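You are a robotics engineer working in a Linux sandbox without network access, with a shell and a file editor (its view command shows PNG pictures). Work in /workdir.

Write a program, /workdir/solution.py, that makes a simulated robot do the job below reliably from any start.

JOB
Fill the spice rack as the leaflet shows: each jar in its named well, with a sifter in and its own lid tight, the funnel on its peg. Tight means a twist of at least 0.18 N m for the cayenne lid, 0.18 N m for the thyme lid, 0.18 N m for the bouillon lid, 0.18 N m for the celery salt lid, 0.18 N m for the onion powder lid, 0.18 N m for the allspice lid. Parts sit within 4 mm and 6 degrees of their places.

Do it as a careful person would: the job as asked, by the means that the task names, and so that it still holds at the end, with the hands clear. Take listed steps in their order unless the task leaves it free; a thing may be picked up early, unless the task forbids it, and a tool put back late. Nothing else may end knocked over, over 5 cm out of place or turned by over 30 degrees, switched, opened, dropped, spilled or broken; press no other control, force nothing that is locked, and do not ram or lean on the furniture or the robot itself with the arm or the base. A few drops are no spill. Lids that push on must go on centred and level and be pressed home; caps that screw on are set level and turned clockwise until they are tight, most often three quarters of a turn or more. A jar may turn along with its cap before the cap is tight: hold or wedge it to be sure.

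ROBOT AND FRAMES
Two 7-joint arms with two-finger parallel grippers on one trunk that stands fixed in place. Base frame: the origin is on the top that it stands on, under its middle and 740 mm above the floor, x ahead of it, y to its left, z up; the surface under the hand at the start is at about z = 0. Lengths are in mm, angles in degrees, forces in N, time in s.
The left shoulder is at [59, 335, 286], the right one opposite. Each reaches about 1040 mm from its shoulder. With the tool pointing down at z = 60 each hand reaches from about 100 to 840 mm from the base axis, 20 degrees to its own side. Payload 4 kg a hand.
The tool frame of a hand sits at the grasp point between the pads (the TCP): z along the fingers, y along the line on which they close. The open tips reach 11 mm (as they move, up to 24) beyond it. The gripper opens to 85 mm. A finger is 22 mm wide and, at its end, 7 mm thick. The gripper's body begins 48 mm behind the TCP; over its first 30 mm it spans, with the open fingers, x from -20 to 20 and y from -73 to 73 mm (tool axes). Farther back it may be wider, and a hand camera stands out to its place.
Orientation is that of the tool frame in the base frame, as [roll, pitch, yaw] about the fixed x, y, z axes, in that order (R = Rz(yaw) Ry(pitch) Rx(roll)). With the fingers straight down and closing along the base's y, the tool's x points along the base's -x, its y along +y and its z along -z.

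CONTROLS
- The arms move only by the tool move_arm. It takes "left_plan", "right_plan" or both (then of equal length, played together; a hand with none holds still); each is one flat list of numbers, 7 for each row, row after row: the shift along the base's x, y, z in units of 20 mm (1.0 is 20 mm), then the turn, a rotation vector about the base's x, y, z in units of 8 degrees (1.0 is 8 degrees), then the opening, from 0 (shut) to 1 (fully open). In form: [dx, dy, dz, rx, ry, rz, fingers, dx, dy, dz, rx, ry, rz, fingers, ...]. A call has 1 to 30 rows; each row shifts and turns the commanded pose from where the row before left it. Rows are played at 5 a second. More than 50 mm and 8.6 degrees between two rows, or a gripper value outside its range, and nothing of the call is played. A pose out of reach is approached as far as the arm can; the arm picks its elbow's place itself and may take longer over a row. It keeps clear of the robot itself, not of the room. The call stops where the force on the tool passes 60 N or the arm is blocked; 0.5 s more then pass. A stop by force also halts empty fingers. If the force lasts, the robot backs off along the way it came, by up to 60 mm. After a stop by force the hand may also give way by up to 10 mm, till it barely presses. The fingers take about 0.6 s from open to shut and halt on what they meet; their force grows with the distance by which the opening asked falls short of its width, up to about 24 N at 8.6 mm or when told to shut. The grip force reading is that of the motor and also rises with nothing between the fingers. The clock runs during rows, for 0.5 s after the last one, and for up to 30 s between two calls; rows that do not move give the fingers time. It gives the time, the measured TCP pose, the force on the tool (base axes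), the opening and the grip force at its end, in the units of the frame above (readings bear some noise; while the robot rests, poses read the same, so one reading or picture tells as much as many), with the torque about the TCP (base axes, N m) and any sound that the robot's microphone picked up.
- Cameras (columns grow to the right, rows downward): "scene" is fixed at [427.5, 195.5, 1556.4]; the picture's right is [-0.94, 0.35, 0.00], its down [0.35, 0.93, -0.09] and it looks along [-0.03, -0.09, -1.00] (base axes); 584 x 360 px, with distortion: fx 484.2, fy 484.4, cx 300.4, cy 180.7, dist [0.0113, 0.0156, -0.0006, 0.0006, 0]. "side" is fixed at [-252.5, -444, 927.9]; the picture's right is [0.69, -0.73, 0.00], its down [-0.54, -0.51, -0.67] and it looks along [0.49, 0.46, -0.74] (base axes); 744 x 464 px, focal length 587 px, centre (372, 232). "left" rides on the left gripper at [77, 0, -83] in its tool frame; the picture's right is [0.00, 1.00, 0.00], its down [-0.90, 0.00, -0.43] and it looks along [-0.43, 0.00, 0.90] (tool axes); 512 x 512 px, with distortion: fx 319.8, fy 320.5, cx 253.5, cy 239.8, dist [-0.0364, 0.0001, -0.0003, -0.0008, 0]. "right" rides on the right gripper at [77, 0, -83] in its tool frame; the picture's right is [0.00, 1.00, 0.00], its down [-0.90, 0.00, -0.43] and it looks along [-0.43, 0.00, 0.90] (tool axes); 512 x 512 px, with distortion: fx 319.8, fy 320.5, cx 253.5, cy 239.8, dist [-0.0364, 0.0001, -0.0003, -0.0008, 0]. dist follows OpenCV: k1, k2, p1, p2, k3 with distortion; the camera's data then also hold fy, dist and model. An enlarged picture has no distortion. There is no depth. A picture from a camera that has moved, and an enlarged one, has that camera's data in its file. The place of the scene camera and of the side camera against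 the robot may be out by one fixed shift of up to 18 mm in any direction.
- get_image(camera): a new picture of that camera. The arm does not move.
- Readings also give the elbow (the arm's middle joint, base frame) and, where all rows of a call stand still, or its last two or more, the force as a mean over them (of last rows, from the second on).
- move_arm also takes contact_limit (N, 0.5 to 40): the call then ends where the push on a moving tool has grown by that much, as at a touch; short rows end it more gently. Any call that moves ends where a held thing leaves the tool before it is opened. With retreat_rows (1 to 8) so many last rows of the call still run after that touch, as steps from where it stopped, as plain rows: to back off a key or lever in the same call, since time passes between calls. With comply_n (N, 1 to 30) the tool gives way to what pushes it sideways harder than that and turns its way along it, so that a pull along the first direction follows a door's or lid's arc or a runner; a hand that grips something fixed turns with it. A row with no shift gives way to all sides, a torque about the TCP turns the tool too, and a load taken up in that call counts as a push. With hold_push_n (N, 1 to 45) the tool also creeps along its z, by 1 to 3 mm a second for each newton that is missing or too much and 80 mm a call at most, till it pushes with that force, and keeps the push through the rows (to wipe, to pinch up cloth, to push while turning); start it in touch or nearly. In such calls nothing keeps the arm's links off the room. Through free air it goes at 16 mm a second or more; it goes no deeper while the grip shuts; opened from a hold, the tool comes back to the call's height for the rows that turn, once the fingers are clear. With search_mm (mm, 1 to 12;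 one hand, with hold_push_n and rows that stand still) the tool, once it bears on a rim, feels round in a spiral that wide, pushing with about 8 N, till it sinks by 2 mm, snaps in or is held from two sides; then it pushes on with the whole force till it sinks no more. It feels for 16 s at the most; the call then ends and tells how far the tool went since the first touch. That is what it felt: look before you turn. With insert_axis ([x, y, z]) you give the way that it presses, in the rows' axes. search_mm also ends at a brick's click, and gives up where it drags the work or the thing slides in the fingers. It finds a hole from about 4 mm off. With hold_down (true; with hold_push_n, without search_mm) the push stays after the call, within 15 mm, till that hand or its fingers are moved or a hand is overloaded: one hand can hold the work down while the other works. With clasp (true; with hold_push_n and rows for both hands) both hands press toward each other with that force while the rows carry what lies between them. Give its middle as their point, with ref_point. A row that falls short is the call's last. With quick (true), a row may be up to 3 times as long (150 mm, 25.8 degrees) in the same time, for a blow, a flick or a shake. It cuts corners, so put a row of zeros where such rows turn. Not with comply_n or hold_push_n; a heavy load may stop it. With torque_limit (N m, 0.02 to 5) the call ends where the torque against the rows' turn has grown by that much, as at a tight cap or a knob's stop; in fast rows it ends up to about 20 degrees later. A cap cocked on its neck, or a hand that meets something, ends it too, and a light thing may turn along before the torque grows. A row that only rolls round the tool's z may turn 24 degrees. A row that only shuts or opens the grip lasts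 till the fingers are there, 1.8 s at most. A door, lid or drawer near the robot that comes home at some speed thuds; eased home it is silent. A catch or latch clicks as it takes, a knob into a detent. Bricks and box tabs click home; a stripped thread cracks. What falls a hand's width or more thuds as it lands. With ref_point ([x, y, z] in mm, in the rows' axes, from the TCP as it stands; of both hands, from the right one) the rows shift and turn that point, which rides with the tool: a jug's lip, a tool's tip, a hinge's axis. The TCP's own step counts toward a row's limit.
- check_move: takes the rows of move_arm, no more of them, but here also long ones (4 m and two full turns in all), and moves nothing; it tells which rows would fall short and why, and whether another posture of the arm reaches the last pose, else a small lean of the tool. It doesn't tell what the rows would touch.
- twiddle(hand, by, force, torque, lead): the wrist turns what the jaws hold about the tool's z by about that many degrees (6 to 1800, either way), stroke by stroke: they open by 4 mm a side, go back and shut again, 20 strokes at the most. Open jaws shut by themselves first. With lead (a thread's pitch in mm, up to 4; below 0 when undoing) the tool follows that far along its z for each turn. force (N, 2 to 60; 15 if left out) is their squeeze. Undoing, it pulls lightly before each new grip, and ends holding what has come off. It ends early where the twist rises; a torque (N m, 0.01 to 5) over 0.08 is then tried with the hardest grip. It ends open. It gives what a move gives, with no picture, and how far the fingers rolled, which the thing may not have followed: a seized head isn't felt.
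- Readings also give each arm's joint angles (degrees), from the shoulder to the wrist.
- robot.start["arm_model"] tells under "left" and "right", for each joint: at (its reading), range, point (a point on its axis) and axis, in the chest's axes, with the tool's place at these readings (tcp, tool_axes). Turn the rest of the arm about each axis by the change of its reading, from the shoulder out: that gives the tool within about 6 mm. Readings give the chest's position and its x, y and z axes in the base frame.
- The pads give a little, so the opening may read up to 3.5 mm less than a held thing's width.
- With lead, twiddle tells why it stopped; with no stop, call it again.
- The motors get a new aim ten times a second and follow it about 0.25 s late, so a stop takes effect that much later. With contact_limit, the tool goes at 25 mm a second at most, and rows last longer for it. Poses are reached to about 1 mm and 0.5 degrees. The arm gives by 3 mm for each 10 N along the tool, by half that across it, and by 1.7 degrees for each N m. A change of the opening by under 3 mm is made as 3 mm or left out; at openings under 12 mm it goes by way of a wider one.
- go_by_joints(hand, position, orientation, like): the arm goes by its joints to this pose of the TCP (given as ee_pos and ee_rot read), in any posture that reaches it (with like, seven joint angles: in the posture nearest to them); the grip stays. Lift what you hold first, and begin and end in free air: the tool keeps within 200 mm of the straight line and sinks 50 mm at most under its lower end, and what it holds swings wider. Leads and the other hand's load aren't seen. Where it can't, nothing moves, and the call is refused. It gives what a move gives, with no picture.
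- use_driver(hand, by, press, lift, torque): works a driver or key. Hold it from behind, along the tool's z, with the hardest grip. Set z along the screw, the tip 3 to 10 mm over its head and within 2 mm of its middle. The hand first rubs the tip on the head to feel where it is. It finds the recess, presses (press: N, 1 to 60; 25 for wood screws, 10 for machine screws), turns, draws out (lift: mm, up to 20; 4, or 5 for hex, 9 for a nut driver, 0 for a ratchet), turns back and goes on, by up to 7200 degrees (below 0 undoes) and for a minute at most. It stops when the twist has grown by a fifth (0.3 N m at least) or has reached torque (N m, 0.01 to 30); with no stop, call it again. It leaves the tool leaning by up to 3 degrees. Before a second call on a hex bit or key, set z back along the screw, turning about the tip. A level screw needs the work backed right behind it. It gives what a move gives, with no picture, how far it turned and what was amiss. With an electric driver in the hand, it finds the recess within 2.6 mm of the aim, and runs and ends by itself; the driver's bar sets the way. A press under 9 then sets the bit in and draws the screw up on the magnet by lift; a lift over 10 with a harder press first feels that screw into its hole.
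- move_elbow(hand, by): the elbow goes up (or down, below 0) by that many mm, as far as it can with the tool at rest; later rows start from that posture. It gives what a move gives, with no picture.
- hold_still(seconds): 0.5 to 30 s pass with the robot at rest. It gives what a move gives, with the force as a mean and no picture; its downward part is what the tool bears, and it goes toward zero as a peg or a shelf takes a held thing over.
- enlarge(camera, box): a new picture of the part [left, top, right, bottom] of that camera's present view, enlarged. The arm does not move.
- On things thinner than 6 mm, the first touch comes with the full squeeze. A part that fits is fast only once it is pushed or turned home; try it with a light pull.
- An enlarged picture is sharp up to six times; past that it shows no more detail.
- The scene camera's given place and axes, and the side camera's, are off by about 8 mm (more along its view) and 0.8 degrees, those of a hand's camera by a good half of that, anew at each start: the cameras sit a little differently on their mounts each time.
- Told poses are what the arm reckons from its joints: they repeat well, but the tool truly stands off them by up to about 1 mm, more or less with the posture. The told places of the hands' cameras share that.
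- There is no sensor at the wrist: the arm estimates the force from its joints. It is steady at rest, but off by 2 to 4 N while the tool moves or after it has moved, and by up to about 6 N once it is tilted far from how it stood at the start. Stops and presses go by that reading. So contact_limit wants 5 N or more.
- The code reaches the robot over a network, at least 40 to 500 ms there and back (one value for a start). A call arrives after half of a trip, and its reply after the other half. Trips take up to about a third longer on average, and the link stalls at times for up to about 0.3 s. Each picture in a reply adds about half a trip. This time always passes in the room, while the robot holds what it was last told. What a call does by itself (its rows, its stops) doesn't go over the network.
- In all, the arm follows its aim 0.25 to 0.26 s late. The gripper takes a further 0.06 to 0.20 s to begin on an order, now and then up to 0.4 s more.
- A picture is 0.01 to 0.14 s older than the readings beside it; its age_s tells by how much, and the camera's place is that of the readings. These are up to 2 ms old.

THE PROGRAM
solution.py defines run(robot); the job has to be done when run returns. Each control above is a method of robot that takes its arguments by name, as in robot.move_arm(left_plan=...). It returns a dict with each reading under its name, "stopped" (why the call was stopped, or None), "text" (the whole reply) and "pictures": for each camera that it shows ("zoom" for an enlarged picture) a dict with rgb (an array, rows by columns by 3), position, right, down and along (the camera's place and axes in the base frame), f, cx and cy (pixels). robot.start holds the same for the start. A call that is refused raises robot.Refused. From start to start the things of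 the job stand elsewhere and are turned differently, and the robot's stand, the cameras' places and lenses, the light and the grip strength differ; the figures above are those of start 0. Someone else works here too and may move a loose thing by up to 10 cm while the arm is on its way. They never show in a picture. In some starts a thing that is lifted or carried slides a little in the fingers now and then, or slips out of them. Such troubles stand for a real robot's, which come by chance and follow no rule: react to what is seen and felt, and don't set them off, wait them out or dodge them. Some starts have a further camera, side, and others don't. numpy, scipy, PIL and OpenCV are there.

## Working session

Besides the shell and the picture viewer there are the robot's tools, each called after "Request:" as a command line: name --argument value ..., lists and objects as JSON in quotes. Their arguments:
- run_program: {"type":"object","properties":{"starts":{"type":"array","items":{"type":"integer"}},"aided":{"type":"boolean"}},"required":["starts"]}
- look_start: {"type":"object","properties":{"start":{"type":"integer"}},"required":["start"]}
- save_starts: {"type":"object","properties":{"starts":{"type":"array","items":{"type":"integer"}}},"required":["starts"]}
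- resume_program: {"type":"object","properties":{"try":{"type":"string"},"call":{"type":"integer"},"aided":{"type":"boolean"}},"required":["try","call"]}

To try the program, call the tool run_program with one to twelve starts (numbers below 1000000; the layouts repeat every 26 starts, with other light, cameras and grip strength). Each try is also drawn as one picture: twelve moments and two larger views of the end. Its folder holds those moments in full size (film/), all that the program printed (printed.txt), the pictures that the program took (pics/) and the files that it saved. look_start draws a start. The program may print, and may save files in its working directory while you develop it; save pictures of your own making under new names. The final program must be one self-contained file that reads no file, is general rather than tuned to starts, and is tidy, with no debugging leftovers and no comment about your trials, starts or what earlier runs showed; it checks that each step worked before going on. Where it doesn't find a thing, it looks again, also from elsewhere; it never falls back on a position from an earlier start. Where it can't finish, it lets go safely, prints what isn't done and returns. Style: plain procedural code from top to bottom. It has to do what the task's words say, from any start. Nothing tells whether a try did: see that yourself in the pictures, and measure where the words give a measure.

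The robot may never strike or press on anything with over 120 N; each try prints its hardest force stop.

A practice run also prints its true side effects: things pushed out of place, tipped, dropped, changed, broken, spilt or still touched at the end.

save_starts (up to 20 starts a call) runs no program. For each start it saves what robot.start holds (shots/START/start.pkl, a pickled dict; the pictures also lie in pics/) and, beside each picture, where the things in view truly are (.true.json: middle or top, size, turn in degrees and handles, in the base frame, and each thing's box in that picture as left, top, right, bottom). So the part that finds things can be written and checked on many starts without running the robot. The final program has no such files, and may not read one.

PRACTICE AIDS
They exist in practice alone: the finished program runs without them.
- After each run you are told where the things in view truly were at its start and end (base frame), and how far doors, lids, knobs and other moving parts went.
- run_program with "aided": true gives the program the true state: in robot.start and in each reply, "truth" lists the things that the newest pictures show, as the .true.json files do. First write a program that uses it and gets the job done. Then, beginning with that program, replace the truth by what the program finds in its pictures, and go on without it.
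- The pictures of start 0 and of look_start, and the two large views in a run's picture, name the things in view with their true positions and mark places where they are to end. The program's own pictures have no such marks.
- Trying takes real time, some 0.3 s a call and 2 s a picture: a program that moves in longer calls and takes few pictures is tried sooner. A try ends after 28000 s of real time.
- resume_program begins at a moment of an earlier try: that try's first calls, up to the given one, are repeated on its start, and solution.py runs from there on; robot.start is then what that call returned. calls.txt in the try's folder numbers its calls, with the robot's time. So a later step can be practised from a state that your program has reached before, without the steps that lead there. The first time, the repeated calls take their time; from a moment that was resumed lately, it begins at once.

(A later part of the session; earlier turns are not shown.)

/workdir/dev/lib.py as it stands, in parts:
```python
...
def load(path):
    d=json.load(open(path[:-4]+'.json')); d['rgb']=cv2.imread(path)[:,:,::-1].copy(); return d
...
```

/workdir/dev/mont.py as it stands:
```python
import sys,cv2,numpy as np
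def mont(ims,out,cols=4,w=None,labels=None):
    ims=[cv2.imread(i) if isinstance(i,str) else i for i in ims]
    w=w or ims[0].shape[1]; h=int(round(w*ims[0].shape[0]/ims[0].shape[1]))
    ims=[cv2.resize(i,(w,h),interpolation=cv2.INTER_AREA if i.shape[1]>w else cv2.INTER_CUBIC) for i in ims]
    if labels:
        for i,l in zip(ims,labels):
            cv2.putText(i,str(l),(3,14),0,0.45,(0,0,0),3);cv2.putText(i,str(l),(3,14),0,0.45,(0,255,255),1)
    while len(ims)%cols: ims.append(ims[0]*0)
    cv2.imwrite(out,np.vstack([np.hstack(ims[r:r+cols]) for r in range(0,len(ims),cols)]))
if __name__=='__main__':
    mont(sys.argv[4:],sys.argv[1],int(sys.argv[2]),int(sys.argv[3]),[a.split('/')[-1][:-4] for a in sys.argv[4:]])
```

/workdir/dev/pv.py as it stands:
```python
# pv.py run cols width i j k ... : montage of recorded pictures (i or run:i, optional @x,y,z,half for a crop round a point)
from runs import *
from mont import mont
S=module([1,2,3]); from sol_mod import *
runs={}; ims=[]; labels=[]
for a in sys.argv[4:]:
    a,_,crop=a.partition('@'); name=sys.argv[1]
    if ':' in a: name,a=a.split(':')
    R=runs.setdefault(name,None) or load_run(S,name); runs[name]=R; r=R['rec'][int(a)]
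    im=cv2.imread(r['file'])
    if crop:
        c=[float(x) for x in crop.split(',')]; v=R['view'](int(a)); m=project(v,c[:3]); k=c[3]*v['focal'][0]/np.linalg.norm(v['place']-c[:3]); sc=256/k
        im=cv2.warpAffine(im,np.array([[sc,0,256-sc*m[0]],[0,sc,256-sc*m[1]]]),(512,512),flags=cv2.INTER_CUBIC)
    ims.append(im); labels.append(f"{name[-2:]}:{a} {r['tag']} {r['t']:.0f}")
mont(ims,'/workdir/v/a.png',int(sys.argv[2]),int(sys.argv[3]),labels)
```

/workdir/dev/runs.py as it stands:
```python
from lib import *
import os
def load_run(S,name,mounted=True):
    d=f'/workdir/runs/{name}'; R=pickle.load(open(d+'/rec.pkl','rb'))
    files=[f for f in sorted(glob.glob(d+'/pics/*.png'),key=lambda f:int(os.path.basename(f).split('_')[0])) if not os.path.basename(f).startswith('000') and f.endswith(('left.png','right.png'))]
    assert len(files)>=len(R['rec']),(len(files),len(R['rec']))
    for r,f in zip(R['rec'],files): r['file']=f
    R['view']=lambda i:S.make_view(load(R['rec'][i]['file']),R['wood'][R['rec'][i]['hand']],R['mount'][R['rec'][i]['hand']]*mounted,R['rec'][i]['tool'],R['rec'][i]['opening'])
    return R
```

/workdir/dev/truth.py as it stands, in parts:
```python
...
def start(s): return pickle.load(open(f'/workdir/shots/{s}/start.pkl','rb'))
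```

Request:
run_program --starts '[0,28,1,20,3,4,5,6]'

```text
start 0: the program ran to its end; ended at 1026 s after 401 calls; force stops 0; side effects: none; picture: runs/024_start0/film.png
truly, at the start (base frame, mm): spice rack middle [408.0, 118.0, 31.0], turned 80.0 degrees; cayenne jar middle [502.0, 463.0, 41.0], turned 101.0 degrees; jar sifter middle [353.0, 529.0, 8.0], turned 73.0 degrees; thyme jar middle [224.0, 28.0, 41.0], turned 74.0 degrees; jar sifter middle [165.0, 406.0, 8.0], turned 81.0 degrees; bouillon jar middle [377.0, 352.0, 41.0], turned -62.0 degrees; jar sifter middle [243.0, 194.0, 8.0], turned 107.0 degrees; celery salt jar middle [284.0, 347.0, 41.0], turned -139.0 degrees; jar sifter middle [443.0, -89.0, 8.0], turned -127.0 degrees; onion powder jar middle [428.0, 470.0, 41.0], turned -16.0 degrees; jar sifter middle [310.0, -155.0, 8.0], turned -162.0 degrees; allspice jar middle [597.0, 353.0, 41.0], turned 26.0 degrees; jar sifter middle [295.0, -285.0, 8.0], turned -177.0 degrees; spice funnel middle [384.0, -267.0, 25.0], turned 142.0 degrees; cayenne lid middle [362.0, -423.0, 11.0], turned -83.0 degrees; thyme lid middle [77.0, -115.0, 11.0], turned 160.0 degrees
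truly, at the end (base frame, mm): spice rack middle [408.0, 118.0, 31.0], turned 80.0 degrees; cayenne jar middle [342.0, 26.0, 85.0], turned 81.0 degrees; jar sifter middle [354.0, 95.0, 125.0], turned 36.0 degrees; thyme jar middle [354.0, 95.0, 85.0], turned 82.0 degrees; jar sifter middle [420.0, 12.0, 93.0], turned -78.0 degrees; bouillon jar middle [366.0, 164.0, 85.0], turned -99.0 degrees; jar sifter middle [431.0, 82.0, 93.0], turned 24.0 degrees; celery salt jar middle [419.0, 12.0, 53.0], turned 169.0 degrees; jar sifter middle [342.0, 25.0, 125.0], turned -75.0 degrees; onion powder jar middle [431.0, 81.0, 53.0], turned -8.0 degrees; jar sifter middle [366.0, 163.0, 125.0], turned -109.0 degrees; allspice jar middle [443.0, 150.0, 53.0], turned -98.0 degrees; jar sifter middle [442.0, 151.0, 93.0], turned -158.0 degrees; spice funnel middle [455.0, 219.0, 37.0], turned -149.0 degrees; cayenne lid middle [342.0, 26.0, 126.0], turned 158.0 degrees; thyme lid middle [354.0, 95.0, 126.0], turned -166.0 degrees
The rack is filled.
t 1025.9

start 28: the program ran to its end; ended at 1679 s after 616 calls; force stops 0; side effects: none; picture: runs/024_start28/film.png
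truly, at the start (base frame, mm): spice rack middle [385.0, 98.0, 31.0], turned -73.0 degrees; cayenne jar middle [510.0, 312.0, 41.0], turned 65.0 degrees; jar sifter middle [271.0, 403.0, 8.0], turned 170.0 degrees; thyme jar middle [311.0, 336.0, 41.0], turned -107.0 degrees; jar sifter middle [83.0, 184.0, 8.0], turned 29.0 degrees; bouillon jar middle [387.0, 454.0, 41.0], turned 68.0 degrees; jar sifter middle [216.0, 232.0, 8.0], turned 157.0 degrees; celery salt jar middle [176.0, 359.0, 41.0], turned 111.0 degrees; jar sifter middle [166.0, 80.0, 8.0], turned 162.0 degrees; onion powder jar middle [400.0, 353.0, 41.0], turned 17.0 degrees; jar sifter middle [181.0, -90.0, 8.0], turned -159.0 degrees; allspice jar middle [246.0, 466.0, 41.0], turned -13.0 degrees; jar sifter middle [325.0, -97.0, 8.0], turned 79.0 degrees; spice funnel middle [194.0, -253.0, 25.0], turned 114.0 degrees; cayenne lid middle [445.0, -262.0, 11.0], turned 21.0 degrees; thyme lid middle [358.0, -413.0, 11.0], turned -83.0 degrees
truly, at the end (base frame, mm): 
  598.3 STOP move_arm [array([352.8,  34.9, 168.9,  18.7,   0.1])] stopped in row 10 (right hand): the held thing left the tool; the commanded pose is
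  598.3 slipped sifter [352.8  34.9 168.9  18.7   0.1] 0.0
  598.3 lose sifter None [352.9  35.1]
  603.2 grasp failed moved sifter [  0.1   0.3 110.3  -0.1  -0.2] 54.0
  607.4 grasp failed moved sifter [ -0.5   0.6 110.4   0.3   0.4] 54.0
  611.5 grasp failed gone sifter [  0.5   0.2 109.9   0.1  -0.3] 54.0
  613.7 lose sifter None [257.8  68.7]
  635.0 grasp failed gone sifter [-8.4  0.1 45.3  0.2  0.2] 54.0
  636.9 lose sifter None [261.8  67.7]
  902.7 grasp failed gone sifter [ -0.4   0.3 109.8  -0.1  -0.3] 54.3
  905.1 lose sifter None [273.4  65.5]
 1214.5 FAILED sifter celery salt
Not done: celery salt sifter, celery salt lid
t 1679.0

start 1: the program ran to its end; ended at 1121 s after 455 calls; force stops 0; side effects: none; picture: runs/024_start1/film.png
truly, at the start (base frame, mm): spice rack middle [380.0, 99.0, 31.0], turned -89.0 degrees; cayenne jar middle [185.0, 301.0, 41.0], turned 57.0 degrees; jar sifter middle [358.0, 554.0, 8.0], turned -95.0 degrees; thyme jar middle [611.0, 372.0, 41.0], turned 39.0 degrees; jar sifter middle [498.0, 199.0, 8.0], turned -3.0 degrees; bouillon jar middle [329.0, 381.0, 41.0], turned -120.0 degrees; jar sifter middle [105.0, 458.0, 8.0], turned -51.0 degrees; celery salt jar middle [215.0, 405.0, 41.0], turned -25.0 degrees; jar sifter middle [399.0, -269.0, 8.0], turned 7.0 degrees; onion powder jar middle [447.0, 352.0, 41.0], turned 89.0 degrees; jar sifter middle [158.0, 153.0, 8.0], turned 23.0 degrees; allspice jar middle [248.0, 198.0, 41.0], turned 174.0 degrees; jar sifter middle [195.0, -224.0, 8.0], turned -18.0 degrees; spice funnel middle [237.0, 57.0, 25.0], turned 36.0 degrees; cayenne lid middle [545.0, -356.0, 11.0], turned 113.0 degrees; thyme lid middle [419.0, -94.0, 11.0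], turned 98.0 degrees
truly, at the end (base frame, mm): spice rack middle [380.0, 99.0, 31.0], turned -89.0 degrees; cayenne jar middle [427.0, 202.0, 85.0], turned 92.0 degrees; jar sifter middle [427.0, 202.0, 125.0], turned -121.0 degrees; thyme jar middle [428.0, 132.0, 85.0], turned -88.0 degrees; jar sifter middle [430.0, 62.0, 125.0], turned -91.0 degrees; bouillon jar middle [430.0, 62.0, 85.0], turned -177.0 degrees; jar sifter middle [349.0, 200.0, 93.0], turned -124.0 degrees; celery salt jar middle [348.0, 201.0, 53.0], turned -89.0 degrees; jar sifter middle [351.0, 60.0, 93.0], turned -6.0 degrees; onion powder jar middle [350.0, 130.0, 53.0], turned 93.0 degrees; jar sifter middle [350.0, 130.0, 93.0], turned -49.0 degrees; allspice jar middle [351.0, 60.0, 53.0], turned 92.0 degrees; jar sifter middle [428.0, 132.0, 125.0], turned 60.0 degrees; spice funnel middle [354.0, -10.0, 37.0], turned 68.0 degrees; cayenne lid middle [427.0, 202.0, 126.0], turned 66.0 degrees; thyme lid middle [428.0, 132.0, 126.0], turned -12.0 degrees
  549.4 grasp failed None sifter [ 1.2 -0.3 -0.7 -0.1  0. ] 54.4
  579.1 grasp failed moved sifter [  0.4  -0.1 110.5  -0.   -0.3] 54.0
The rack is filled.
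t 1120.6

start 20: the program ran to its end; ended at 1364 s after 520 calls; force stops 1, the hardest at 72 N; side effects: none; picture: runs/024_start20/film.png
truly, at the start (base frame, mm): spice rack middle [333.0, 37.0, 31.0], turned -130.0 degrees; cayenne jar middle [517.0, 435.0, 41.0], turned 91.0 degrees; jar sifter middle [673.0, 372.0, 8.0], turned -135.0 degrees; thyme jar middle [512.0, 294.0, 41.0], turned 36.0 degrees; jar sifter middle [140.0, 171.0, 8.0], turned 173.0 degrees; bouillon jar middle [719.0, 124.0, 41.0], turned -144.0 degrees; jar sifter middle [403.0, 316.0, 8.0], turned -19.0 degrees; celery salt jar middle [651.0, 183.0, 41.0], turned -34.0 degrees; jar sifter middle [164.0, 98.0, 8.0], turned -58.0 degrees; onion powder jar middle [271.0, 295.0, 41.0], turned -85.0 degrees; jar sifter middle [150.0, -269.0, 8.0], turned 19.0 degrees; allspice jar middle [318.0, 219.0, 41.0], turned -161.0 degrees; jar sifter middle [109.0, 23.0, 8.0], turned -176.0 degrees; spice funnel middle [-122.0, -28.0, 25.0], turned 104.0 degrees; cayenne lid middle [-11.0, -133.0, 11.0], turned 96.0 degrees; thyme lid middle [232.0, -161.0, 11.0], turned 96.0 degrees
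truly, at the end (base frame, mm): spice rack middle [333.0, 37.0, 31.0], turned -130.0 degrees; cayenne jar middle [436.0, 84.0, 85.0], turned 51.0 degrees; jar sifter middle [391.0, 30.0, 125.0], turned -172.0 degrees; thyme jar middle [391.0, 30.0, 85.0], turned -39.0 degrees; jar sifter middle [287.0, 26.0, 93.0], turned -91.0 degrees; bouillon jar middle [346.0, -24.0, 85.0], turned -129.0 degrees; jar sifter middle [347.0, -24.0, 125.0], turned -57.0 degrees; celery salt jar middle [376.0, 135.0, 53.0], turned -40.0 degrees; jar sifter middle [436.0, 84.0, 125.0], turned -35.0 degrees; onion powder jar middle [332.0, 80.0, 53.0], turned -39.0 degrees; jar sifter middle [332.0, 80.0, 93.0], turned -33.0 degrees; allspice jar middle [287.0, 27.0, 53.0], turned -128.0 degrees; jar sifter middle [109.0, 23.0, 8.0], turned -176.0 degrees; spice funnel middle [242.0, -29.0, 37.0], turned -27.0 degrees; cayenne lid middle [436.0, 84.0, 126.0], turned 116.0 degrees; thyme lid middle [391.0, 30.0, 126.0], turned 80.0 degrees
  333.7 STOP go_by_joints [array([270.4, 294.2, 181.3,  89.9,  -0.1])] refused: it found no way there; nothing moved
  367.9 STOP go_by_joints [array([  74.5, -574.1,  350.5,  -88.5,   -0.3])] stopped (right hand): the force on the tool passed its limit at 72 N (the 
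  372.5 STOP go_by_joints [array([  87.5, -481.1,  344.9,  -66.4,  -12.2])] stopped (right hand): the arm was blocked (forearm on something outside); 
  555.5 grasp failed gone sifter [-0.   0.  45.2  0.   0.1] 54.0
  556.7 lose sifter None [107.7  23.1]
  567.9 grasp failed gone sifter [ 0.5  0.8 45.1  0.  -0.1] 54.0
  569.1 lose sifter None [107.5  23.3]
  603.6 STOP go_by_joints [array([108. ,  21.5, 300.9, -52.4,  -0.1])] refused: it found no way there; nothing moved
  609.1 STOP go_by_joints [array([107.3,  24.1, 298.7,  37. ,   0.1])] refused: it found no way there; nothing moved
  614.1 STOP go_by_joints [array([107.1,  24.1, 299.4, 127.7,  -0.1])] refused: it found no way there; nothing moved
  620.1 STOP go_by_joints [array([107. ,  22. , 300.1, 217.2,   0.1])] refused: it found no way there; nothing moved
  636.8 STOP go_by_joints [array([  92.9, -512. ,  360.6,  269.2,  -15.6])] stopped (right hand): the arm was blocked (hand on something outside); the
  641.8 STOP go_by_joints [array([ 131. , -462.9,  362.1,  -72.5,  -10.7])] stopped (right hand): the arm was blocked (forearm on something outside); 
  904.0 FAILED sifter celery salt
Not done: celery salt sifter, celery salt lid
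t 1363.6

start 3: the program ran to its end; ended at 1103 s after 445 calls; force stops 0; side effects: none; picture: runs/024_start3/film.png
truly, at the start (base frame, mm): spice rack middle [416.0, -165.0, 31.0], turned -95.0 degrees; cayenne jar middle [458.0, 62.0, 41.0], turned 12.0 degrees; jar sifter middle [213.0, -9.0, 8.0], turned -135.0 degrees; thyme jar middle [413.0, 130.0, 41.0], turned 90.0 degrees; jar sifter middle [298.0, 264.0, 8.0], turned 106.0 degrees; bouillon jar middle [130.0, -23.0, 41.0], turned 51.0 degrees; jar sifter middle [258.0, -91.0, 8.0], turned -96.0 degrees; celery salt jar middle [309.0, 64.0, 41.0], turned -36.0 degrees; jar sifter middle [337.0, -374.0, 8.0], turned 174.0 degrees; onion powder jar middle [109.0, 95.0, 41.0], turned -169.0 degrees; jar sifter middle [355.0, -481.0, 8.0], turned -55.0 degrees; allspice jar middle [424.0, 305.0, 41.0], turned -70.0 degrees; jar sifter middle [546.0, -524.0, 8.0], turned 69.0 degrees; spice funnel middle [261.0, -312.0, 25.0], turned -176.0 degrees; cayenne lid middle [499.0, -373.0, 11.0], turned -54.0 degrees; thyme lid middle [256.0, -421.0, 11.0], turned -99.0 degrees
truly, at the end (base frame, mm): spice rack middle [416.0, -165.0, 31.0], turned -95.0 degrees; cayenne jar middle [474.0, -68.0, 85.0], turned -4.0 degrees; jar sifter middle [468.0, -139.0, 125.0], turned 158.0 degrees; thyme jar middle [468.0, -138.0, 85.0], turned -4.0 degrees; jar sifter middle [396.0, -61.0, 93.0], turned 28.0 degrees; bouillon jar middle [461.0, -207.0, 85.0], turned -94.0 degrees; jar sifter middle [474.0, -68.0, 125.0], turned -146.0 degrees; celery salt jar middle [396.0, -61.0, 53.0], turned -4.0 degrees; jar sifter middle [384.0, -201.0, 93.0], turned -176.0 degrees; onion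 powder jar middle [391.0, -131.0, 53.0], turned -95.0 degrees; jar sifter middle [461.0, -207.0, 125.0], turned -28.0 degrees; allspice jar middle [384.0, -200.0, 53.0], turned 176.0 degrees; jar sifter middle [391.0, -131.0, 93.0], turned 79.0 degrees; spice funnel middle [376.0, -271.0, 37.0], turned 161.0 degrees; cayenne lid middle [474.0, -68.0, 126.0], turned -112.0 degrees; thyme lid middle [468.0, -138.0, 126.0], turned -123.0 degrees
  247.1 grasp failed moved jar [-1.1  1.  44.7  1.9  0.1] 62.4
  280.5 grasp failed moved jar [   0.6   -0.7  109.4 -360.3   -0.2] 62.4
The rack is filled.
t 1103.4

start 4: the program ran to its end; ended at 1349 s after 520 calls; force stops 0; side effects: none; picture: runs/024_start4/film.png
truly, at the start (base frame, mm): spice rack middle [273.0, 15.0, 31.0], turned -90.0 degrees; cayenne jar middle [402.0, 156.0, 41.0], turned 108.0 degrees; jar sifter middle [282.0, 258.0, 8.0], turned 119.0 degrees; thyme jar middle [457.0, 262.0, 41.0], turned -4.0 degrees; jar sifter middle [529.0, 403.0, 8.0], turned -141.0 degrees; bouillon jar middle [163.0, 430.0, 41.0], turned -106.0 degrees; jar sifter middle [6.0, 133.0, 8.0], turned -103.0 degrees; celery salt jar middle [204.0, 209.0, 41.0], turned -47.0 degrees; jar sifter middle [73.0, 67.0, 8.0], turned 144.0 degrees; onion powder jar middle [315.0, 338.0, 41.0], turned 114.0 degrees; jar sifter middle [300.0, -183.0, 8.0], turned -96.0 degrees; allspice jar middle [194.0, 321.0, 41.0], turned 146.0 degrees; jar sifter middle [28.0, -206.0, 8.0], turned 18.0 degrees; spice funnel middle [89.0, 171.0, 25.0], turned -86.0 degrees; cayenne lid middle [119.0, -212.0, 11.0], turned 139.0 degrees; thyme lid middle [392.0, -195.0, 11.0], turned 170.0 degrees
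truly, at the end (base frame, mm): spice rack middle [273.0, 15.0, 31.0], turned -90.0 degrees; cayenne jar middle [321.0, 118.0, 85.0], turned 91.0 degrees; thyme jar middle [322.0, 47.0, 85.0], turned 1.0 degrees; jar sifter middle [245.0, -23.0, 93.0], turned -155.0 degrees; bouillon jar middle [322.0, -22.0, 85.0], turned 1.0 degrees; jar sifter middle [321.0, 117.0, 125.0], turned -177.0 degrees; celery salt jar middle [243.0, 117.0, 53.0], turned -90.0 degrees; jar sifter middle [73.0, 67.0, 8.0], turned 144.0 degrees; onion powder jar middle [244.0, 47.0, 53.0], turned 91.0 degrees; jar sifter middle [322.0, 48.0, 125.0], turned -125.0 degrees; allspice jar middle [244.0, -23.0, 53.0], turned 2.0 degrees; jar sifter middle [244.0, 47.0, 93.0], turned -71.0 degrees; spice funnel middle [245.0, -93.0, 37.0], turned -11.0 degrees; cayenne lid middle [321.0, 118.0, 126.0], turned 163.0 degrees; thyme lid middle [322.0, 47.0, 126.0], turned -176.0 degrees; bouillon lid middle [322.0, -22.0, 126.0], turned 138.0 degrees
  491.6 grasp failed gone sifter [-0.7  0.6 45.1 -0.4 -0.3] 54.5
  492.9 lose sifter None [73.  66.5]
  503.3 grasp failed gone sifter [-0.3  0.1 44.8  0.1 -0.1] 54.5
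  504.6 lose sifter None [72.7 66.5]
  893.0 FAILED sifter celery salt
Not done: celery salt sifter, celery salt lid
t 1348.8

start 5: the program ran to its end; ended at 1100 s after 467 calls; force stops 0; side effects: none; picture: runs/024_start5/film.png
truly, at the start (base frame, mm): spice rack middle [381.0, 5.0, 31.0], turned -92.0 degrees; cayenne jar middle [548.0, 321.0, 41.0], turned 170.0 degrees; jar sifter middle [292.0, 372.0, 8.0], turned -116.0 degrees; thyme jar middle [304.0, 477.0, 41.0], turned -106.0 degrees; jar sifter middle [443.0, 235.0, 8.0], turned 166.0 degrees; bouillon jar middle [373.0, 224.0, 41.0], turned -43.0 degrees; jar sifter middle [182.0, 160.0, 8.0], turned 130.0 degrees; celery salt jar middle [211.0, 336.0, 41.0], turned 69.0 degrees; jar sifter middle [394.0, -201.0, 8.0], turned -47.0 degrees; onion powder jar middle [238.0, 235.0, 41.0], turned -77.0 degrees; jar sifter middle [186.0, 56.0, 8.0], turned -121.0 degrees; allspice jar middle [91.0, 131.0, 41.0], turned -5.0 degrees; jar sifter middle [282.0, -262.0, 8.0], turned 105.0 degrees; spice funnel middle [135.0, -40.0, 25.0], turned 4.0 degrees; cayenne lid middle [446.0, -324.0, 11.0], turned 76.0 degrees; thyme lid middle [212.0, -119.0, 11.0], turned 124.0 degrees
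truly, at the end (base frame, mm): spice rack middle [381.0, 5.0, 31.0], turned -92.0 degrees; cayenne jar middle [433.0, 105.0, 85.0], turned 90.0 degrees; jar sifter middle [355.0, 107.0, 93.0], turned -116.0 degrees; thyme jar middle [431.0, 35.0, 85.0], turned 179.0 degrees; jar sifter middle [351.0, -32.0, 93.0], turned -178.0 degrees; bouillon jar middle [428.0, -35.0, 85.0], turned -2.0 degrees; jar sifter middle [428.0, -35.0, 125.0], turned 54.0 degrees; celery salt jar middle [355.0, 108.0, 53.0], turned 0.0 degrees; jar sifter middle [433.0, 105.0, 125.0], turned -62.0 degrees; onion powder jar middle [353.0, 38.0, 53.0], turned 180.0 degrees; jar sifter middle [431.0, 35.0, 125.0], turned 166.0 degrees; allspice jar middle [351.0, -32.0, 53.0], turned -90.0 degrees; jar sifter middle [353.0, 38.0, 93.0], turned -171.0 degrees; spice funnel middle [347.0, -103.0, 37.0], turned -38.0 degrees; cayenne lid middle [433.0, 105.0, 126.0], turned 26.0 degrees; thyme lid middle [431.0, 35.0, 126.0], turned 15.0 degrees
 1052.7 STOP move_arm [array([ 177.7, -150.3,  127.4,   58.4,    0.3])] stopped in row 9 (right hand): the held thing left the tool; the commanded pos
 1052.7 slipped funnel [ 177.7 -150.3  127.4   58.4    0.3] 0.0
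 1052.7 lose funnel None [ 177.8 -149.5]
The rack is filled.
t 1099.9

start 6: the program ran to its end; ended at 1093 s after 409 calls; force stops 0; side effects: none; picture: runs/024_start6/film.png
truly, at the start (base frame, mm): spice rack middle [397.0, -345.0, 31.0], turned -96.0 degrees; cayenne jar middle [209.0, -328.0, 41.0], turned 109.0 degrees; jar sifter middle [424.0, -37.0, 8.0], turned 143.0 degrees; thyme jar middle [488.0, -140.0, 41.0], turned -2.0 degrees; jar sifter middle [225.0, -258.0, 8.0], turned -178.0 degrees; bouillon jar middle [385.0, 69.0, 41.0], turned 137.0 degrees; jar sifter middle [528.0, -34.0, 8.0], turned -12.0 degrees; celery salt jar middle [376.0, -116.0, 41.0], turned 27.0 degrees; jar sifter middle [316.0, -644.0, 8.0], turned -159.0 degrees; onion powder jar middle [256.0, -113.0, 41.0], turned 54.0 degrees; jar sifter middle [297.0, -553.0, 8.0], turned 12.0 degrees; allspice jar middle [74.0, -77.0, 41.0], turned 122.0 degrees; jar sifter middle [161.0, -718.0, 8.0], turned -103.0 degrees; spice funnel middle [213.0, -498.0, 25.0], turned -67.0 degrees; cayenne lid middle [570.0, -617.0, 11.0], turned 120.0 degrees; thyme lid middle [366.0, -810.0, 11.0], turned -5.0 degrees
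truly, at the end (base frame, mm): spice rack middle [397.0, -345.0, 31.0], turned -96.0 degrees; cayenne jar middle [456.0, -249.0, 85.0], turned 85.0 degrees; jar sifter middle [371.0, -311.0, 93.0], turned 95.0 degrees; thyme jar middle [449.0, -318.0, 85.0], turned -5.0 degrees; jar sifter middle [379.0, -240.0, 93.0], turned -109.0 degrees; bouillon jar middle [441.0, -388.0, 85.0], turned 84.0 degrees; jar sifter middle [456.0, -249.0, 125.0], turned -47.0 degrees; celery salt jar middle [378.0, -241.0, 53.0], turned -6.0 degrees; jar sifter middle [364.0, -381.0, 93.0], turned -116.0 degrees; onion powder jar middle [371.0, -310.0, 53.0], turned -4.0 degrees; jar sifter middle [449.0, -318.0, 125.0], turned 53.0 degrees; allspice jar middle [364.0, -380.0, 53.0], turned -4.0 degrees; jar sifter middle [441.0, -387.0, 125.0], turned -34.0 degrees; spice funnel middle [358.0, -450.0, 37.0], turned -72.0 degrees; cayenne lid middle [456.0, -249.0, 126.0], turned 131.0 degrees; thyme lid middle [449.0, -318.0, 126.0], turned 0.0 degrees
The rack is filled.
t 1092.4
```

```bash
cd /workdir; awk '$1>585 && $1<925' runs/024_start28/log.txt | grep -v "^ *[0-9.]*        " | cut -c1-170 | head -90
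```

```text
  589.2 pic 69 right go_down
  589.2 locate sifter None [215.7 232.2   0.    0.    0.   -0.6] [-0.1 -0.1 -0. ] True
  598.3 STOP move_arm [array([352.8,  34.9, 168.9,  18.7,   0.1])] stopped in row 10 (right hand): the held thing left the tool; the commanded pose is now the measured on
  598.3 sound heard: thud
  598.3 NO TRAVEL right [367.9  52.1 175.8 376.9   0.1] at [352.8  34.9 168.9  18.7   0.1] [ 60.5  29.4  14.2  94.9  -8.5  56.6 -24.7]
  598.3 slipped sifter [352.8  34.9 168.9  18.7   0.1] 0.0
  598.3 lose sifter None [352.9  35.1]
  599.7 pic 70 right views_from
  599.7 take sifter allspice right [273.8  68.7  32.1  15.    0. ] [273.8  68.7   0.    0.    0.    0. ]
  603.2 pic 71 right go_down
  603.2 locate sifter None [265.8  72.7   0.    0.    0.    0. ] [-8.  4.  0.] True
  603.2 grasp failed moved sifter [  0.1   0.3 110.3  -0.1  -0.2] 54.0
  605.8 take sifter allspice right [265.8  72.7  32.1  30.    0. ] [265.8  72.7   0.    0.    0.    0. ]
  607.4 pic 72 right go_down
  607.4 locate sifter None [257.8  68.7   0.    0.    0.    0. ] [-8. -4.  0.] True
  607.4 grasp failed moved sifter [ -0.5   0.6 110.4   0.3   0.4] 54.0
  609.8 take sifter allspice right [257.8  68.7  32.1  45.    0. ] [257.8  68.7   0.    0.    0.    0. ]
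  611.5 pic 73 right go_down
  611.5 locate sifter None [259.8  66.7   0.    0.    0.    0. ] [ 2. -2.  0.] False
  611.5 grasp failed gone sifter [  0.5   0.2 109.9   0.1  -0.3] 54.0
  613.7 lose sifter None [257.8  68.7]
  615.4 pic 74 right views_from
  623.7 elbow right [  64.    19.1    0.5   84.7    0.1   75.9 -134.6]
  623.7 pic 75 right views_from
  623.7 take sifter allspice right [269.8  67.7  32.1  30.    0. ] [269.8  67.7   0.    0.    0.    0. ]
  630.1 pic 76 right go_down
  630.1 locate sifter None [261.8  67.7   0.    0.    0.    0. ] [-8.  0.  0.] True
  635.0 pic 77 right go_down
  635.0 locate sifter None [257.8  67.7   0.    0.    0.    0. ] [-4.  0.  0.] False
  635.0 grasp failed gone sifter [-8.4  0.1 45.3  0.2  0.2] 54.0
  636.9 lose sifter None [261.8  67.7]
  638.4 pic 78 right views_from
  643.3 pic 79 right views_from
  648.8 pic 80 right views_from
  648.8       0 0.85 [0.3 0.3 0.3]
  648.8       90 0.90 [0.4 0.3 0.4]
  648.8       180 0.86 [0.3 0.3 0.3]
  648.8 candidate sifter [271.   68.8   0. ] [265.   68.8  18.3] [90.  9.] 3 0.62
  648.8       0 0.47 [0.4 0.2 0.2]
  648.8       90 0.48 [0.4 0.2 0.3]
  648.8       180 0.48 [0.  0.3 0.2]
  648.8 candidate sifter [322.1 176.2  94.3] [310.1 168.2 112.6] [90. 99.] 3 0.40
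  648.8       0 0.85 [0.3 0. ]
  648.8       90 0.85 [0. 0.]
  648.8       180 0.86 [0. 0.]
  648.8 candidate sifter [-69.9 -88.9   0. ] [ -77.9 -116.9    7.5] [ 0. -3.] 2 0.51
  648.8       0 0.58 [0.4 0.3]
  648.8       90 0.64 [0.2 0.1]
  648.8       180 0.58 [0.4 0.2]
  648.8 candidate sifter [328.5 224.1  30. ] [318.5 206.1  37.5] [0. 0.] 2 0.47
  648.8       0 0.94 [0. 0.]
  648.8       90 0.93 [0. 0.]
  648.8       180 0.94 [0. 0.]
  648.8 candidate sifter [-165.  225.    0.] [-157.   231.     7.5] [ 0. -6.] 2 0.47
  648.8       0 0.89 [0. 0.]
  648.8       90 0.88 [0. 0.]
  648.8       180 0.89 [0.2 0. ]
  648.8 candidate sifter [-73.1 114.9   0. ] [-83.1 132.9   7.5] [ 0. -9.] 2 0.50
  648.8       0 0.88 [0. 0. 0.]
  648.8       90 0.88 [0.  0.  0.2]
  648.8       180 0.88 [0. 0. 0.]
  648.8 candidate sifter [-69.9  49.    0. ] [-71.9  67.   18.3] [90. -3.] 3 0.46
  648.8       0 0.90 [0. 0.]
  648.8       90 0.83 [0. 0.]
  648.8       180 0.89 [0. 0.]
  648.8 candidate sifter [-109.7   28.6    0. ] [-81.7  56.6   7.5] [0. 3.] 2 0.45
  648.8       0 0.86 [0. 0.]
  648.8       90 0.86 [0. 0.]
  648.8       180 0.85 [0.1 0. ]
  648.8 candidate sifter [ -65.6 -254.8    0. ] [ -77.6 -268.8    7.5] [0. 0.] 2 0.45
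  659.0 elbow right [61.3 19.5 -2.1 83.8  0.5 76.6 45.1]
  659.0 pic 81 right views_from
  659.0       0 0.87 [0.3 0.3 0.3 0.3]
  659.0       90 0.89 [0.3 0.2 0.3 0.2]
  659.0       180 0.87 [0.3 0.3 0.3 0.3]
  659.0 candidate sifter [271.   68.8   0. ] [263.   68.8   7.5] [ 0. -9.] 4 0.60
  659.0       0 0.47 [0.  0.  0.3 0.3]
  659.0       90 0.49 [0.  0.2 0.2 0.5]
  659.0       180 0.47 [0.3 0.1 0.2 0.2]
  659.0 candidate sifter [322.1 176.2  94.3] [320.1 180.2 112.6] [ 90. 183.] 4 0.36
  659.0       0 0.85 [0.3 0. ]
  659.0       90 0.85 [0. 0.]
  659.0       180 0.86 [0. 0.]
  659.0 candidate sifter [-69.9 -88.9   0. ] [ -77.9 -116.9    7.5] [ 0. -3.] 2 0.51
  659.0       0 0.94 [0. 0.]
  659.0       90 0.93 [0. 0.]
  659.0       180 0.94 [0. 0.]
  659.0 candidate sifter [-165.  225.    0.] [-157.   231.     7.5] [ 0. -6.] 2 0.47
  659.0       0 0.89 [0. 0.]
  659.0       90 0.88 [0. 0.]
```

```bash
cd /workdir; awk '$1>478 && $1<510' runs/024_start4/log.txt | cut -c1-170 | head -20; echo; awk '($1>325 && $1<380) || ($1>545 && $1<572)' runs/024_start20/log.txt | cut -c1-230 | head -50
```

```text
  479.4 insert sifter [0. 0.] touch -0.15 gap -0.25 [  -0.2   -0.7   -0.2 -359.9    0.4] [-2.9  7.  24.3]
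  483.1 pic 65 left sits
  483.1 check sifter allspice [-0.4 -0.7 -1.1  0.   0.   1.8] 1.00
  483.1 done sifter allspice
  483.1 take sifter onion powder left [ 73.3  66.6  32.1 255.    0. ] [73.3 66.6  0.   0.   0.   0. ]
  487.7 pic 66 left go_down
  487.7 locate sifter None [73.  66.5  0.   0.   0.  30.9] [-0.3 -0.1 30.9] True
  491.6 pic 67 left go_down
  491.6 locate sifter None [81.  68.5  0.   0.   0.  30.9] [8. 2. 0.] False
  491.6 grasp failed gone sifter [-0.7  0.6 45.1 -0.4 -0.3] 54.5
  492.9 lose sifter None [73.  66.5]
  496.9 elbow left [ 76.4  -3.5  -8.9 119.1  -0.9  64.5  20. ]
  496.9 pic 68 left views_from
  496.9 take sifter onion powder left [ 73.3  66.2  32.1 255.    0. ] [73.3 66.2  0.   0.   0.   0. ]
  499.5 pic 69 left go_down
  499.5 locate sifter None [72.7 66.5  0.   0.   0.  30.8] [-0.6  0.4 30.8] True
  503.3 pic 70 left go_down
  503.3 locate sifter None [80.7 70.5  0.   0.   0.  30.8] [8. 4. 0.] False
  503.3 grasp failed gone sifter [-0.3  0.1 44.8  0.1 -0.1] 54.5
  504.6 lose sifter None [72.7 66.5]

  325.6 elbow left [-23.5  -1.1  72.5  93.5   0.5  87.    1.2]
  333.7 STOP go_by_joints [array([270.4, 294.2, 181.3,  89.9,  -0.1])] refused: it found no way there; nothing moved
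  333.7 elbow right [ -95.1  -62.8 -119.8   39.5  -50.7   94.2   38.5]
  333.7 pic 47 right go_down
  333.7 locate jar onion powder [270.5 294.1   0.    0.    0.    5.1] [ 0.3 -0.4  5.1] True
  338.5 pic 48 right go_down
  338.5 locate jar onion powder [270.9 293.9   0.    0.    0.    5.3] [ 0.3 -0.1  0.1] True
  346.2 pic 49 right take_aim
  346.2 held jar [ 1.1  0.1 -0.4] -0.07 0.95
  346.2 seat jar onion powder [ 0.5 -0.1 -0.1  0.   0.   0.1] 0.74
  352.6 insert jar [0. 0.] touch 0.73 gap 0.74 [   0.6    0.2    0.7 -360.2    0.1] [-3.  -0.8  9.9]
  355.6 pic 50 right sits
  355.6 check jar onion powder [ 0.1 -0.1  1.4  0.   0.  -0.5] 0.90
  355.6 done jar onion powder
  355.6 take jar celery salt left [649.7 183.1  72.1 324.    0. ] [649.7 183.1   0.    0.    0.   54. ]
  367.9 STOP go_by_joints [array([  74.5, -574.1,  350.5,  -88.5,   -0.3])] stopped (right hand): the force on the tool passed its limit at 72 N (the readings are from after the stop); the commanded pose is now the measured one
  367.9 elbow right [-160.3   32.4 -120.   105.1   30.6   96.3  -51.3]
  367.9 NO TRAVEL right [  39.1 -571.1  380.   -95.     0. ] at [  74.5 -574.1  350.5  -88.5   -0.3] [-160.3   32.4 -120.   105.1   30.6   96.3  -51.3]
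  372.5 STOP go_by_joints [array([  87.5, -481.1,  344.9,  -66.4,  -12.2])] stopped (right hand): the arm was blocked (forearm on something outside); the commanded pose is now the measured one
  372.5 elbow right [-150.3   26.8 -125.3  112.1   23.4  104.3  -48.1]
  372.5 NO TRAVEL right [  45.2 -501.4  380.   -95.     0. ] at [  87.5 -481.1  344.9  -66.4  -12.2] [-150.3   26.8 -125.3  112.1   23.4  104.3  -48.1]
  545.6 elbow right [-97.2 -10.1  -1.9 102.    0.   87.9   0.2]
  551.8 pic 71 left go_down
  551.8 locate sifter None [107.7  23.1   0.    0.    0.   25.9] [-0.2  0.4 25.9] True
  555.5 pic 72 left go_down
  555.5 locate sifter None [99.7 31.1  0.   0.   0.  25.9] [-8.  8.  0.] False
  555.5 grasp failed gone sifter [-0.   0.  45.2  0.   0.1] 54.0
  556.7 lose sifter None [107.7  23.1]
  561.6 elbow left [ 74.7   3.5  -5.  112.3   0.3  64.1  70.1]
  561.6 pic 73 left views_from
  561.6 take sifter onion powder left [107.1  22.9  32.1 210.    0. ] [107.1  22.9   0.    0.    0.    0. ]
  564.2 pic 74 left go_down
  564.2 locate sifter None [107.5  23.3   0.    0.    0.   26.1] [ 0.4  0.4 26.1] True
  567.9 pic 75 left go_down
  567.9 locate sifter None [101.5  15.3   0.    0.    0.   26.1] [-6. -8.  0.] False
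  567.9 grasp failed gone sifter [ 0.5  0.8 45.1  0.  -0.1] 54.0
  569.1 lose sifter None [107.5  23.3]
  570.4 pic 76 left views_from
```

```bash
cd /workdir/dev; python3 pv.py 024_start28 5 310 70 71@265,68,8,50 72@265,68,8,50 73@265,68,8,50 77@265,68,8,50 024_start4:66 024_start4:67 024_start20:71 024_start20:72 024_start1:69
```

```text
(no output)
```

View /workdir/v/a.png

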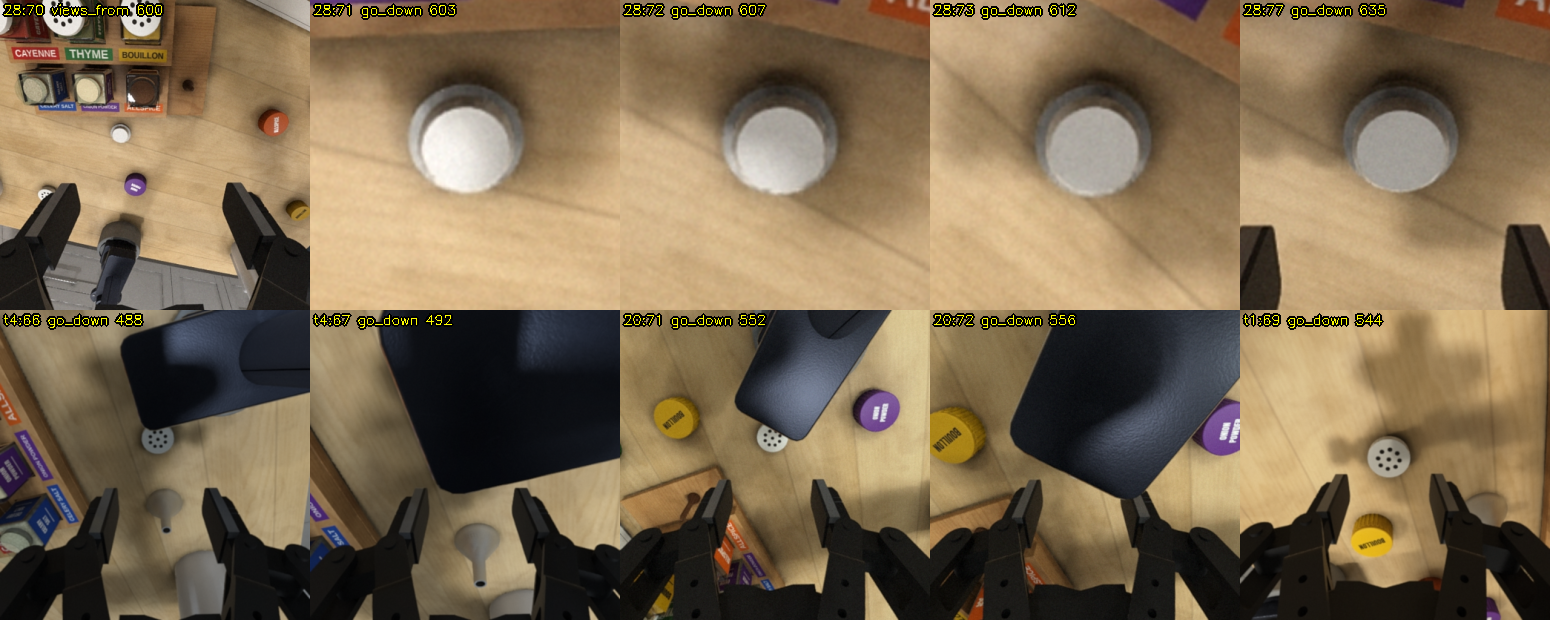

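```bash
cd /workdir; grep "elbow\|STOP" runs/024_start20/log.txt | cut -c1-140 | head -60; python3 - <<'E'
import pickle,numpy as np
s=pickle.load(open('/workdir/shots/20/start.pkl','rb'))
for h in ('left','right'):
    m=s['arm_model'][h]
    print(h,[(j['range'],np.round(j['axis'],1).tolist()) for j in (m['joints'] if 'joints' in m else m)])
E
grep -l move_elbow dev/*.py; for r in 0 1 3 4 5 6 28; do echo -n "$r: "; grep -c "elbow" runs/024_start$r/log.txt; done
```

```text
    9.6 elbow left [ 38.6 -17.2   1.1  93.    6.4  95.9 143.7]
   23.8 elbow right [-96.5 -10.1  -0.9 102.1  -0.3  87.8   1.1]
   34.7 elbow left [ 43.6  15.    1.5  97.8  -0.3  67.2 -45.3]
   48.8 elbow left [  7.   12.    3.5  75.9  -0.8  92.5 -88.6]
   57.4 elbow left [-73.3  12.3   2.8  75.5  -0.8  92.4 -89.3]
   79.9 elbow right [ 51.3  27.3  -1.8  79.5   0.9  73.2 135.1]
   89.0 elbow right [ 53.7  25.6  -0.1  81.9   0.4  72.4 -45.7]
  104.3 elbow right [  6.4 -13.    1.6 100.7   0.5  92.1 -89.7]
  116.4 elbow right [-111.4   11.6    4.8   76.5   -0.7   91.6  -89.3]
  167.1 elbow left [-33.   13.8  -2.5  92.1   0.1  74.5  90.2]
  176.4 elbow left [36.8 13.6 -3.9 92.5  1.3 74.2 88.8]
  190.2 elbow left [125.7 -11.4  -4.2 117.7  -0.2  73.7  90.1]
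  242.2 elbow left [  4.9  26.6   0.6  96.3  -0.5  57.  -40.3]
  295.8 elbow left [ 20.4   7.   -2.9 125.3   0.3  47.8  39.2]
  325.6 elbow left [-23.5  -1.1  72.5  93.5   0.5  87.    1.2]
  333.7 STOP go_by_joints [array([270.4, 294.2, 181.3,  89.9,  -0.1])] refused: it found no way there; nothing moved
  333.7 elbow right [ -95.1  -62.8 -119.8   39.5  -50.7   94.2   38.5]
  367.9 STOP go_by_joints [array([  74.5, -574.1,  350.5,  -88.5,   -0.3])] stopped (right hand): the force on the tool passed its limit at 
  367.9 elbow right [-160.3   32.4 -120.   105.1   30.6   96.3  -51.3]
  372.5 STOP go_by_joints [array([  87.5, -481.1,  344.9,  -66.4,  -12.2])] stopped (right hand): the arm was blocked (forearm on something 
  372.5 elbow right [-150.3   26.8 -125.3  112.1   23.4  104.3  -48.1]
  384.0 elbow right [  9.5 -19.8   0.3 108.3   0.1  92.    0.6]
  390.8 elbow left [14.  46.7 -0.1 58.7  0.3 75.  21.7]
  419.6 elbow right [-96.8  -9.8  -1.3 101.7   0.   88.1   0.2]
  498.5 elbow left [-57.2   0.9  13.3  92.4  -0.1  86.9   0.9]
  511.7 elbow right [ 80.5  35.7  -1.1  88.2   0.9  56.  -36.9]
  545.6 elbow right [-97.2 -10.1  -1.9 102.    0.   87.9   0.2]
  561.6 elbow left [ 74.7   3.5  -5.  112.3   0.3  64.1  70.1]
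  597.3 elbow left [ 0.6 -0.1 46.6 93.1  0.3 87.1  0.8]
  603.6 STOP go_by_joints [array([108. ,  21.5, 300.9, -52.4,  -0.1])] refused: it found no way there; nothing moved
  603.6 elbow right [-42.6 -42.2 -75.   98.2 -40.6  93.9 -83.2]
  609.1 STOP go_by_joints [array([107.3,  24.1, 298.7,  37. ,   0.1])] refused: it found no way there; nothing moved
  609.1 elbow right [-41.8 -23.6 -97.6  98.3 -24.   79.2 -14.8]
  614.1 STOP go_by_joints [array([107.1,  24.1, 299.4, 127.7,  -0.1])] refused: it found no way there; nothing moved
  614.1 elbow right [ -53.9  -13.5 -122.    98.4  -11.7   74.4   62.1]
  620.1 STOP go_by_joints [array([107. ,  22. , 300.1, 217.2,   0.1])] refused: it found no way there; nothing moved
  620.1 elbow right [ -64.2  -10.7 -135.7   98.7   -7.8   73.9  147.5]
  636.8 STOP go_by_joints [array([  92.9, -512. ,  360.6,  269.2,  -15.6])] stopped (right hand): the arm was blocked (hand on something out
  636.8 elbow right [-160.3   21.3 -109.   102.3   14.9  101.7  -44. ]
  641.8 STOP go_by_joints [array([ 131. , -462.9,  362.1,  -72.5,  -10.7])] stopped (right hand): the arm was blocked (forearm on something 
  641.8 elbow right [-145.    30.1 -127.7  107.9   18.2  103.8  -60. ]
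  652.8 elbow right [26.1  1.1 -8.3 92.   0.  87.1  0.3]
  663.4 elbow right [-94.8  -9.7   0.4 101.9   0.   88.2   0.3]
  726.3 elbow left [-132.4   13.3    3.1   92.6   -0.8   73.8   90.7]
  736.7 elbow left [-65.7  13.5  -0.9  92.1   0.7  74.4  89.7]
  750.8 elbow left [ 2.9 13.6 -1.5 92.   0.1 74.7 90.5]
  765.7 elbow left [70.5 13.1  1.1 92.8 -0.2 74.  90.2]
  777.2 elbow left [125.6 -11.   -3.1 117.5  -0.8  73.9  91.8]
  803.1 elbow left [29.3 12.5 -0.2 88.1  0.1 79.5  0. ]
  819.6 elbow left [-38.5  12.5   2.   87.9  -0.2  79.4   0.3]
  835.0 elbow left [-106.8   12.9    4.6   87.6   -1.3   79.9    1.1]
  854.8 elbow right [38.  13.  -2.3 92.8  0.7 73.9 89.2]
  875.4 elbow right [125.6 -11.4  -2.9 117.7  -0.9  73.6  92.2]
  904.0 elbow right [30.  12.2  0.5 88.4  0.1 79.2  0.5]
 1138.0 elbow right [-95.   -9.6   0.4 101.8   0.   88.3   0.3]
 1146.9 elbow left [69.8 37.7 -1.5 84.5  1.3 57.9  3.6]
 1219.7 elbow left [97.8 32.  -1.9 95.7  1.5 52.7  4.3]
0: 20
1: 20
3: 25
4: 39
5: 22
6: 26
28: 42Traceback (most recent call last):
  File "<stdin>", line 5, in <module>
TypeError: string indices must be integers, not 'str'
```

```bash
cd /workdir; awk '$1>538 && $1<600' runs/024_start1/log.txt | cut -c1-150 | head -24; grep -c "STOP go_by" runs/02[1-4]*/log.txt | grep -v ":0"; python3 - <<'E'
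import pickle,numpy as np
s=pickle.load(open('/workdir/shots/20/start.pkl','rb'))
m=s['arm_model']['right']; print(list(m)); print(str(m)[:900])
E
```

```text
  539.3 elbow right [77.3 34.  -1.4 91.5  0.5 54.6 -3.9]
  539.3 pic 68 right go_down
  539.3 locate sifter None [159.  153.    0.    0.    0.    0.2] [2.  0.4 0.2] True
  543.9 pic 69 right go_down
  543.9 locate sifter None [158.4 152.7   0.    0.    0.    0.5] [-0.6 -0.4  0.3] True
  549.4 grasp failed None sifter [ 1.2 -0.3 -0.7 -0.1  0. ] 54.4
  551.4 take sifter allspice right [ 398.3 -269.1   32.1   15.     0. ] [ 398.3 -269.1    0.     0.     0.     0. ]
  554.6 pic 70 right go_down
  554.6 locate sifter None [ 398.5 -267.7    0.     0.     0.    29.8] [ 0.2  1.4 29.8] True
  558.5 pic 71 right go_down
  558.5 locate sifter None [ 398.4 -268.9    0.     0.     0.    29.9] [-0.2 -1.2  0. ] True
  567.2 pic 72 right take_aim
  567.2 held sifter [-0.8  0.1  0.1] -0.52 1.00
  567.2 seat sifter allspice [0.2 0.5 0.2 0.  0.  0. ] 0.82
  572.9 insert sifter [0. 0.] touch -0.57 gap -1.08 [   0.7    0.3   -1.1 -360.     0.2] [-4.  -4.4 26.7]
  575.7 pic 73 right sits
  575.7 check sifter allspice [ 1.1  0.2 -1.1  0.   0.  14.2] 1.00
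  575.7 done sifter allspice
  575.7 take sifter onion powder right [158.4 152.7  32.1  90.5   0. ] [158.4 152.7   0.    0.    0.    0.5]
  579.1 pic 74 right go_down
  579.1 locate sifter None [221.9 183.6   0.    0.    0.    4.7] [-0.2 -0.1  3. ] True
  579.1 grasp failed moved sifter [  0.4  -0.1 110.5  -0.   -0.3] 54.0
  580.4 take sifter onion powder right [221.9 183.6  32.1  79.7   0. ] [221.9 183.6   0.    0.    0.    4.7]
  586.2 elbow left [-31.4  -0.1  39.3  93.2   0.   86.7   0.8]
runs/021_start8/log.txt:1
runs/024_start20/log.txt:9
['at', 'range', 'point', 'axis', 'slides', 'tcp', 'tool_axes']
{'at': [38.55, 17.03, -6.51, 81.14, 1.95, 81.96, 134.98], 'range': [[-175.0, 175.0], [-126.0, 126.0], [-175.0, 175.0], [2.0, 145.0], [-175.0, 175.0], [-117.0, 117.0], [-175.0, 175.0]], 'point': [[60.0, -330.0, -128.3], [63.3, -334.2, 0.0], [115.5, -300.8, 201.2], [159.2, -257.9, 402.6], [300.5, -107.3, 373.5], [374.5, -32.9, 358.7], [374.3, -32.9, 191.2]], 'axis': [[0.0, 0.0, 1.0], [-0.6232, 0.782, 0.0], [-0.229, -0.1825, -0.9562], [-0.704, 0.7094, 0.0332], [-0.6995, -0.7008, 0.1403], [-0.7078, 0.7064, -0.0004], [0.0001, 0.0007, 1.0]], 'slides': [False, False, False, False, False, False, False], 'tcp': [374.3, -33.0, 49.2], 'tool_axes': [[-1.0, -0.0006, 0.0001], [-0.0006, 1.0, -0.0007], [-0.0001, -0.0007, -1.0]]}
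```

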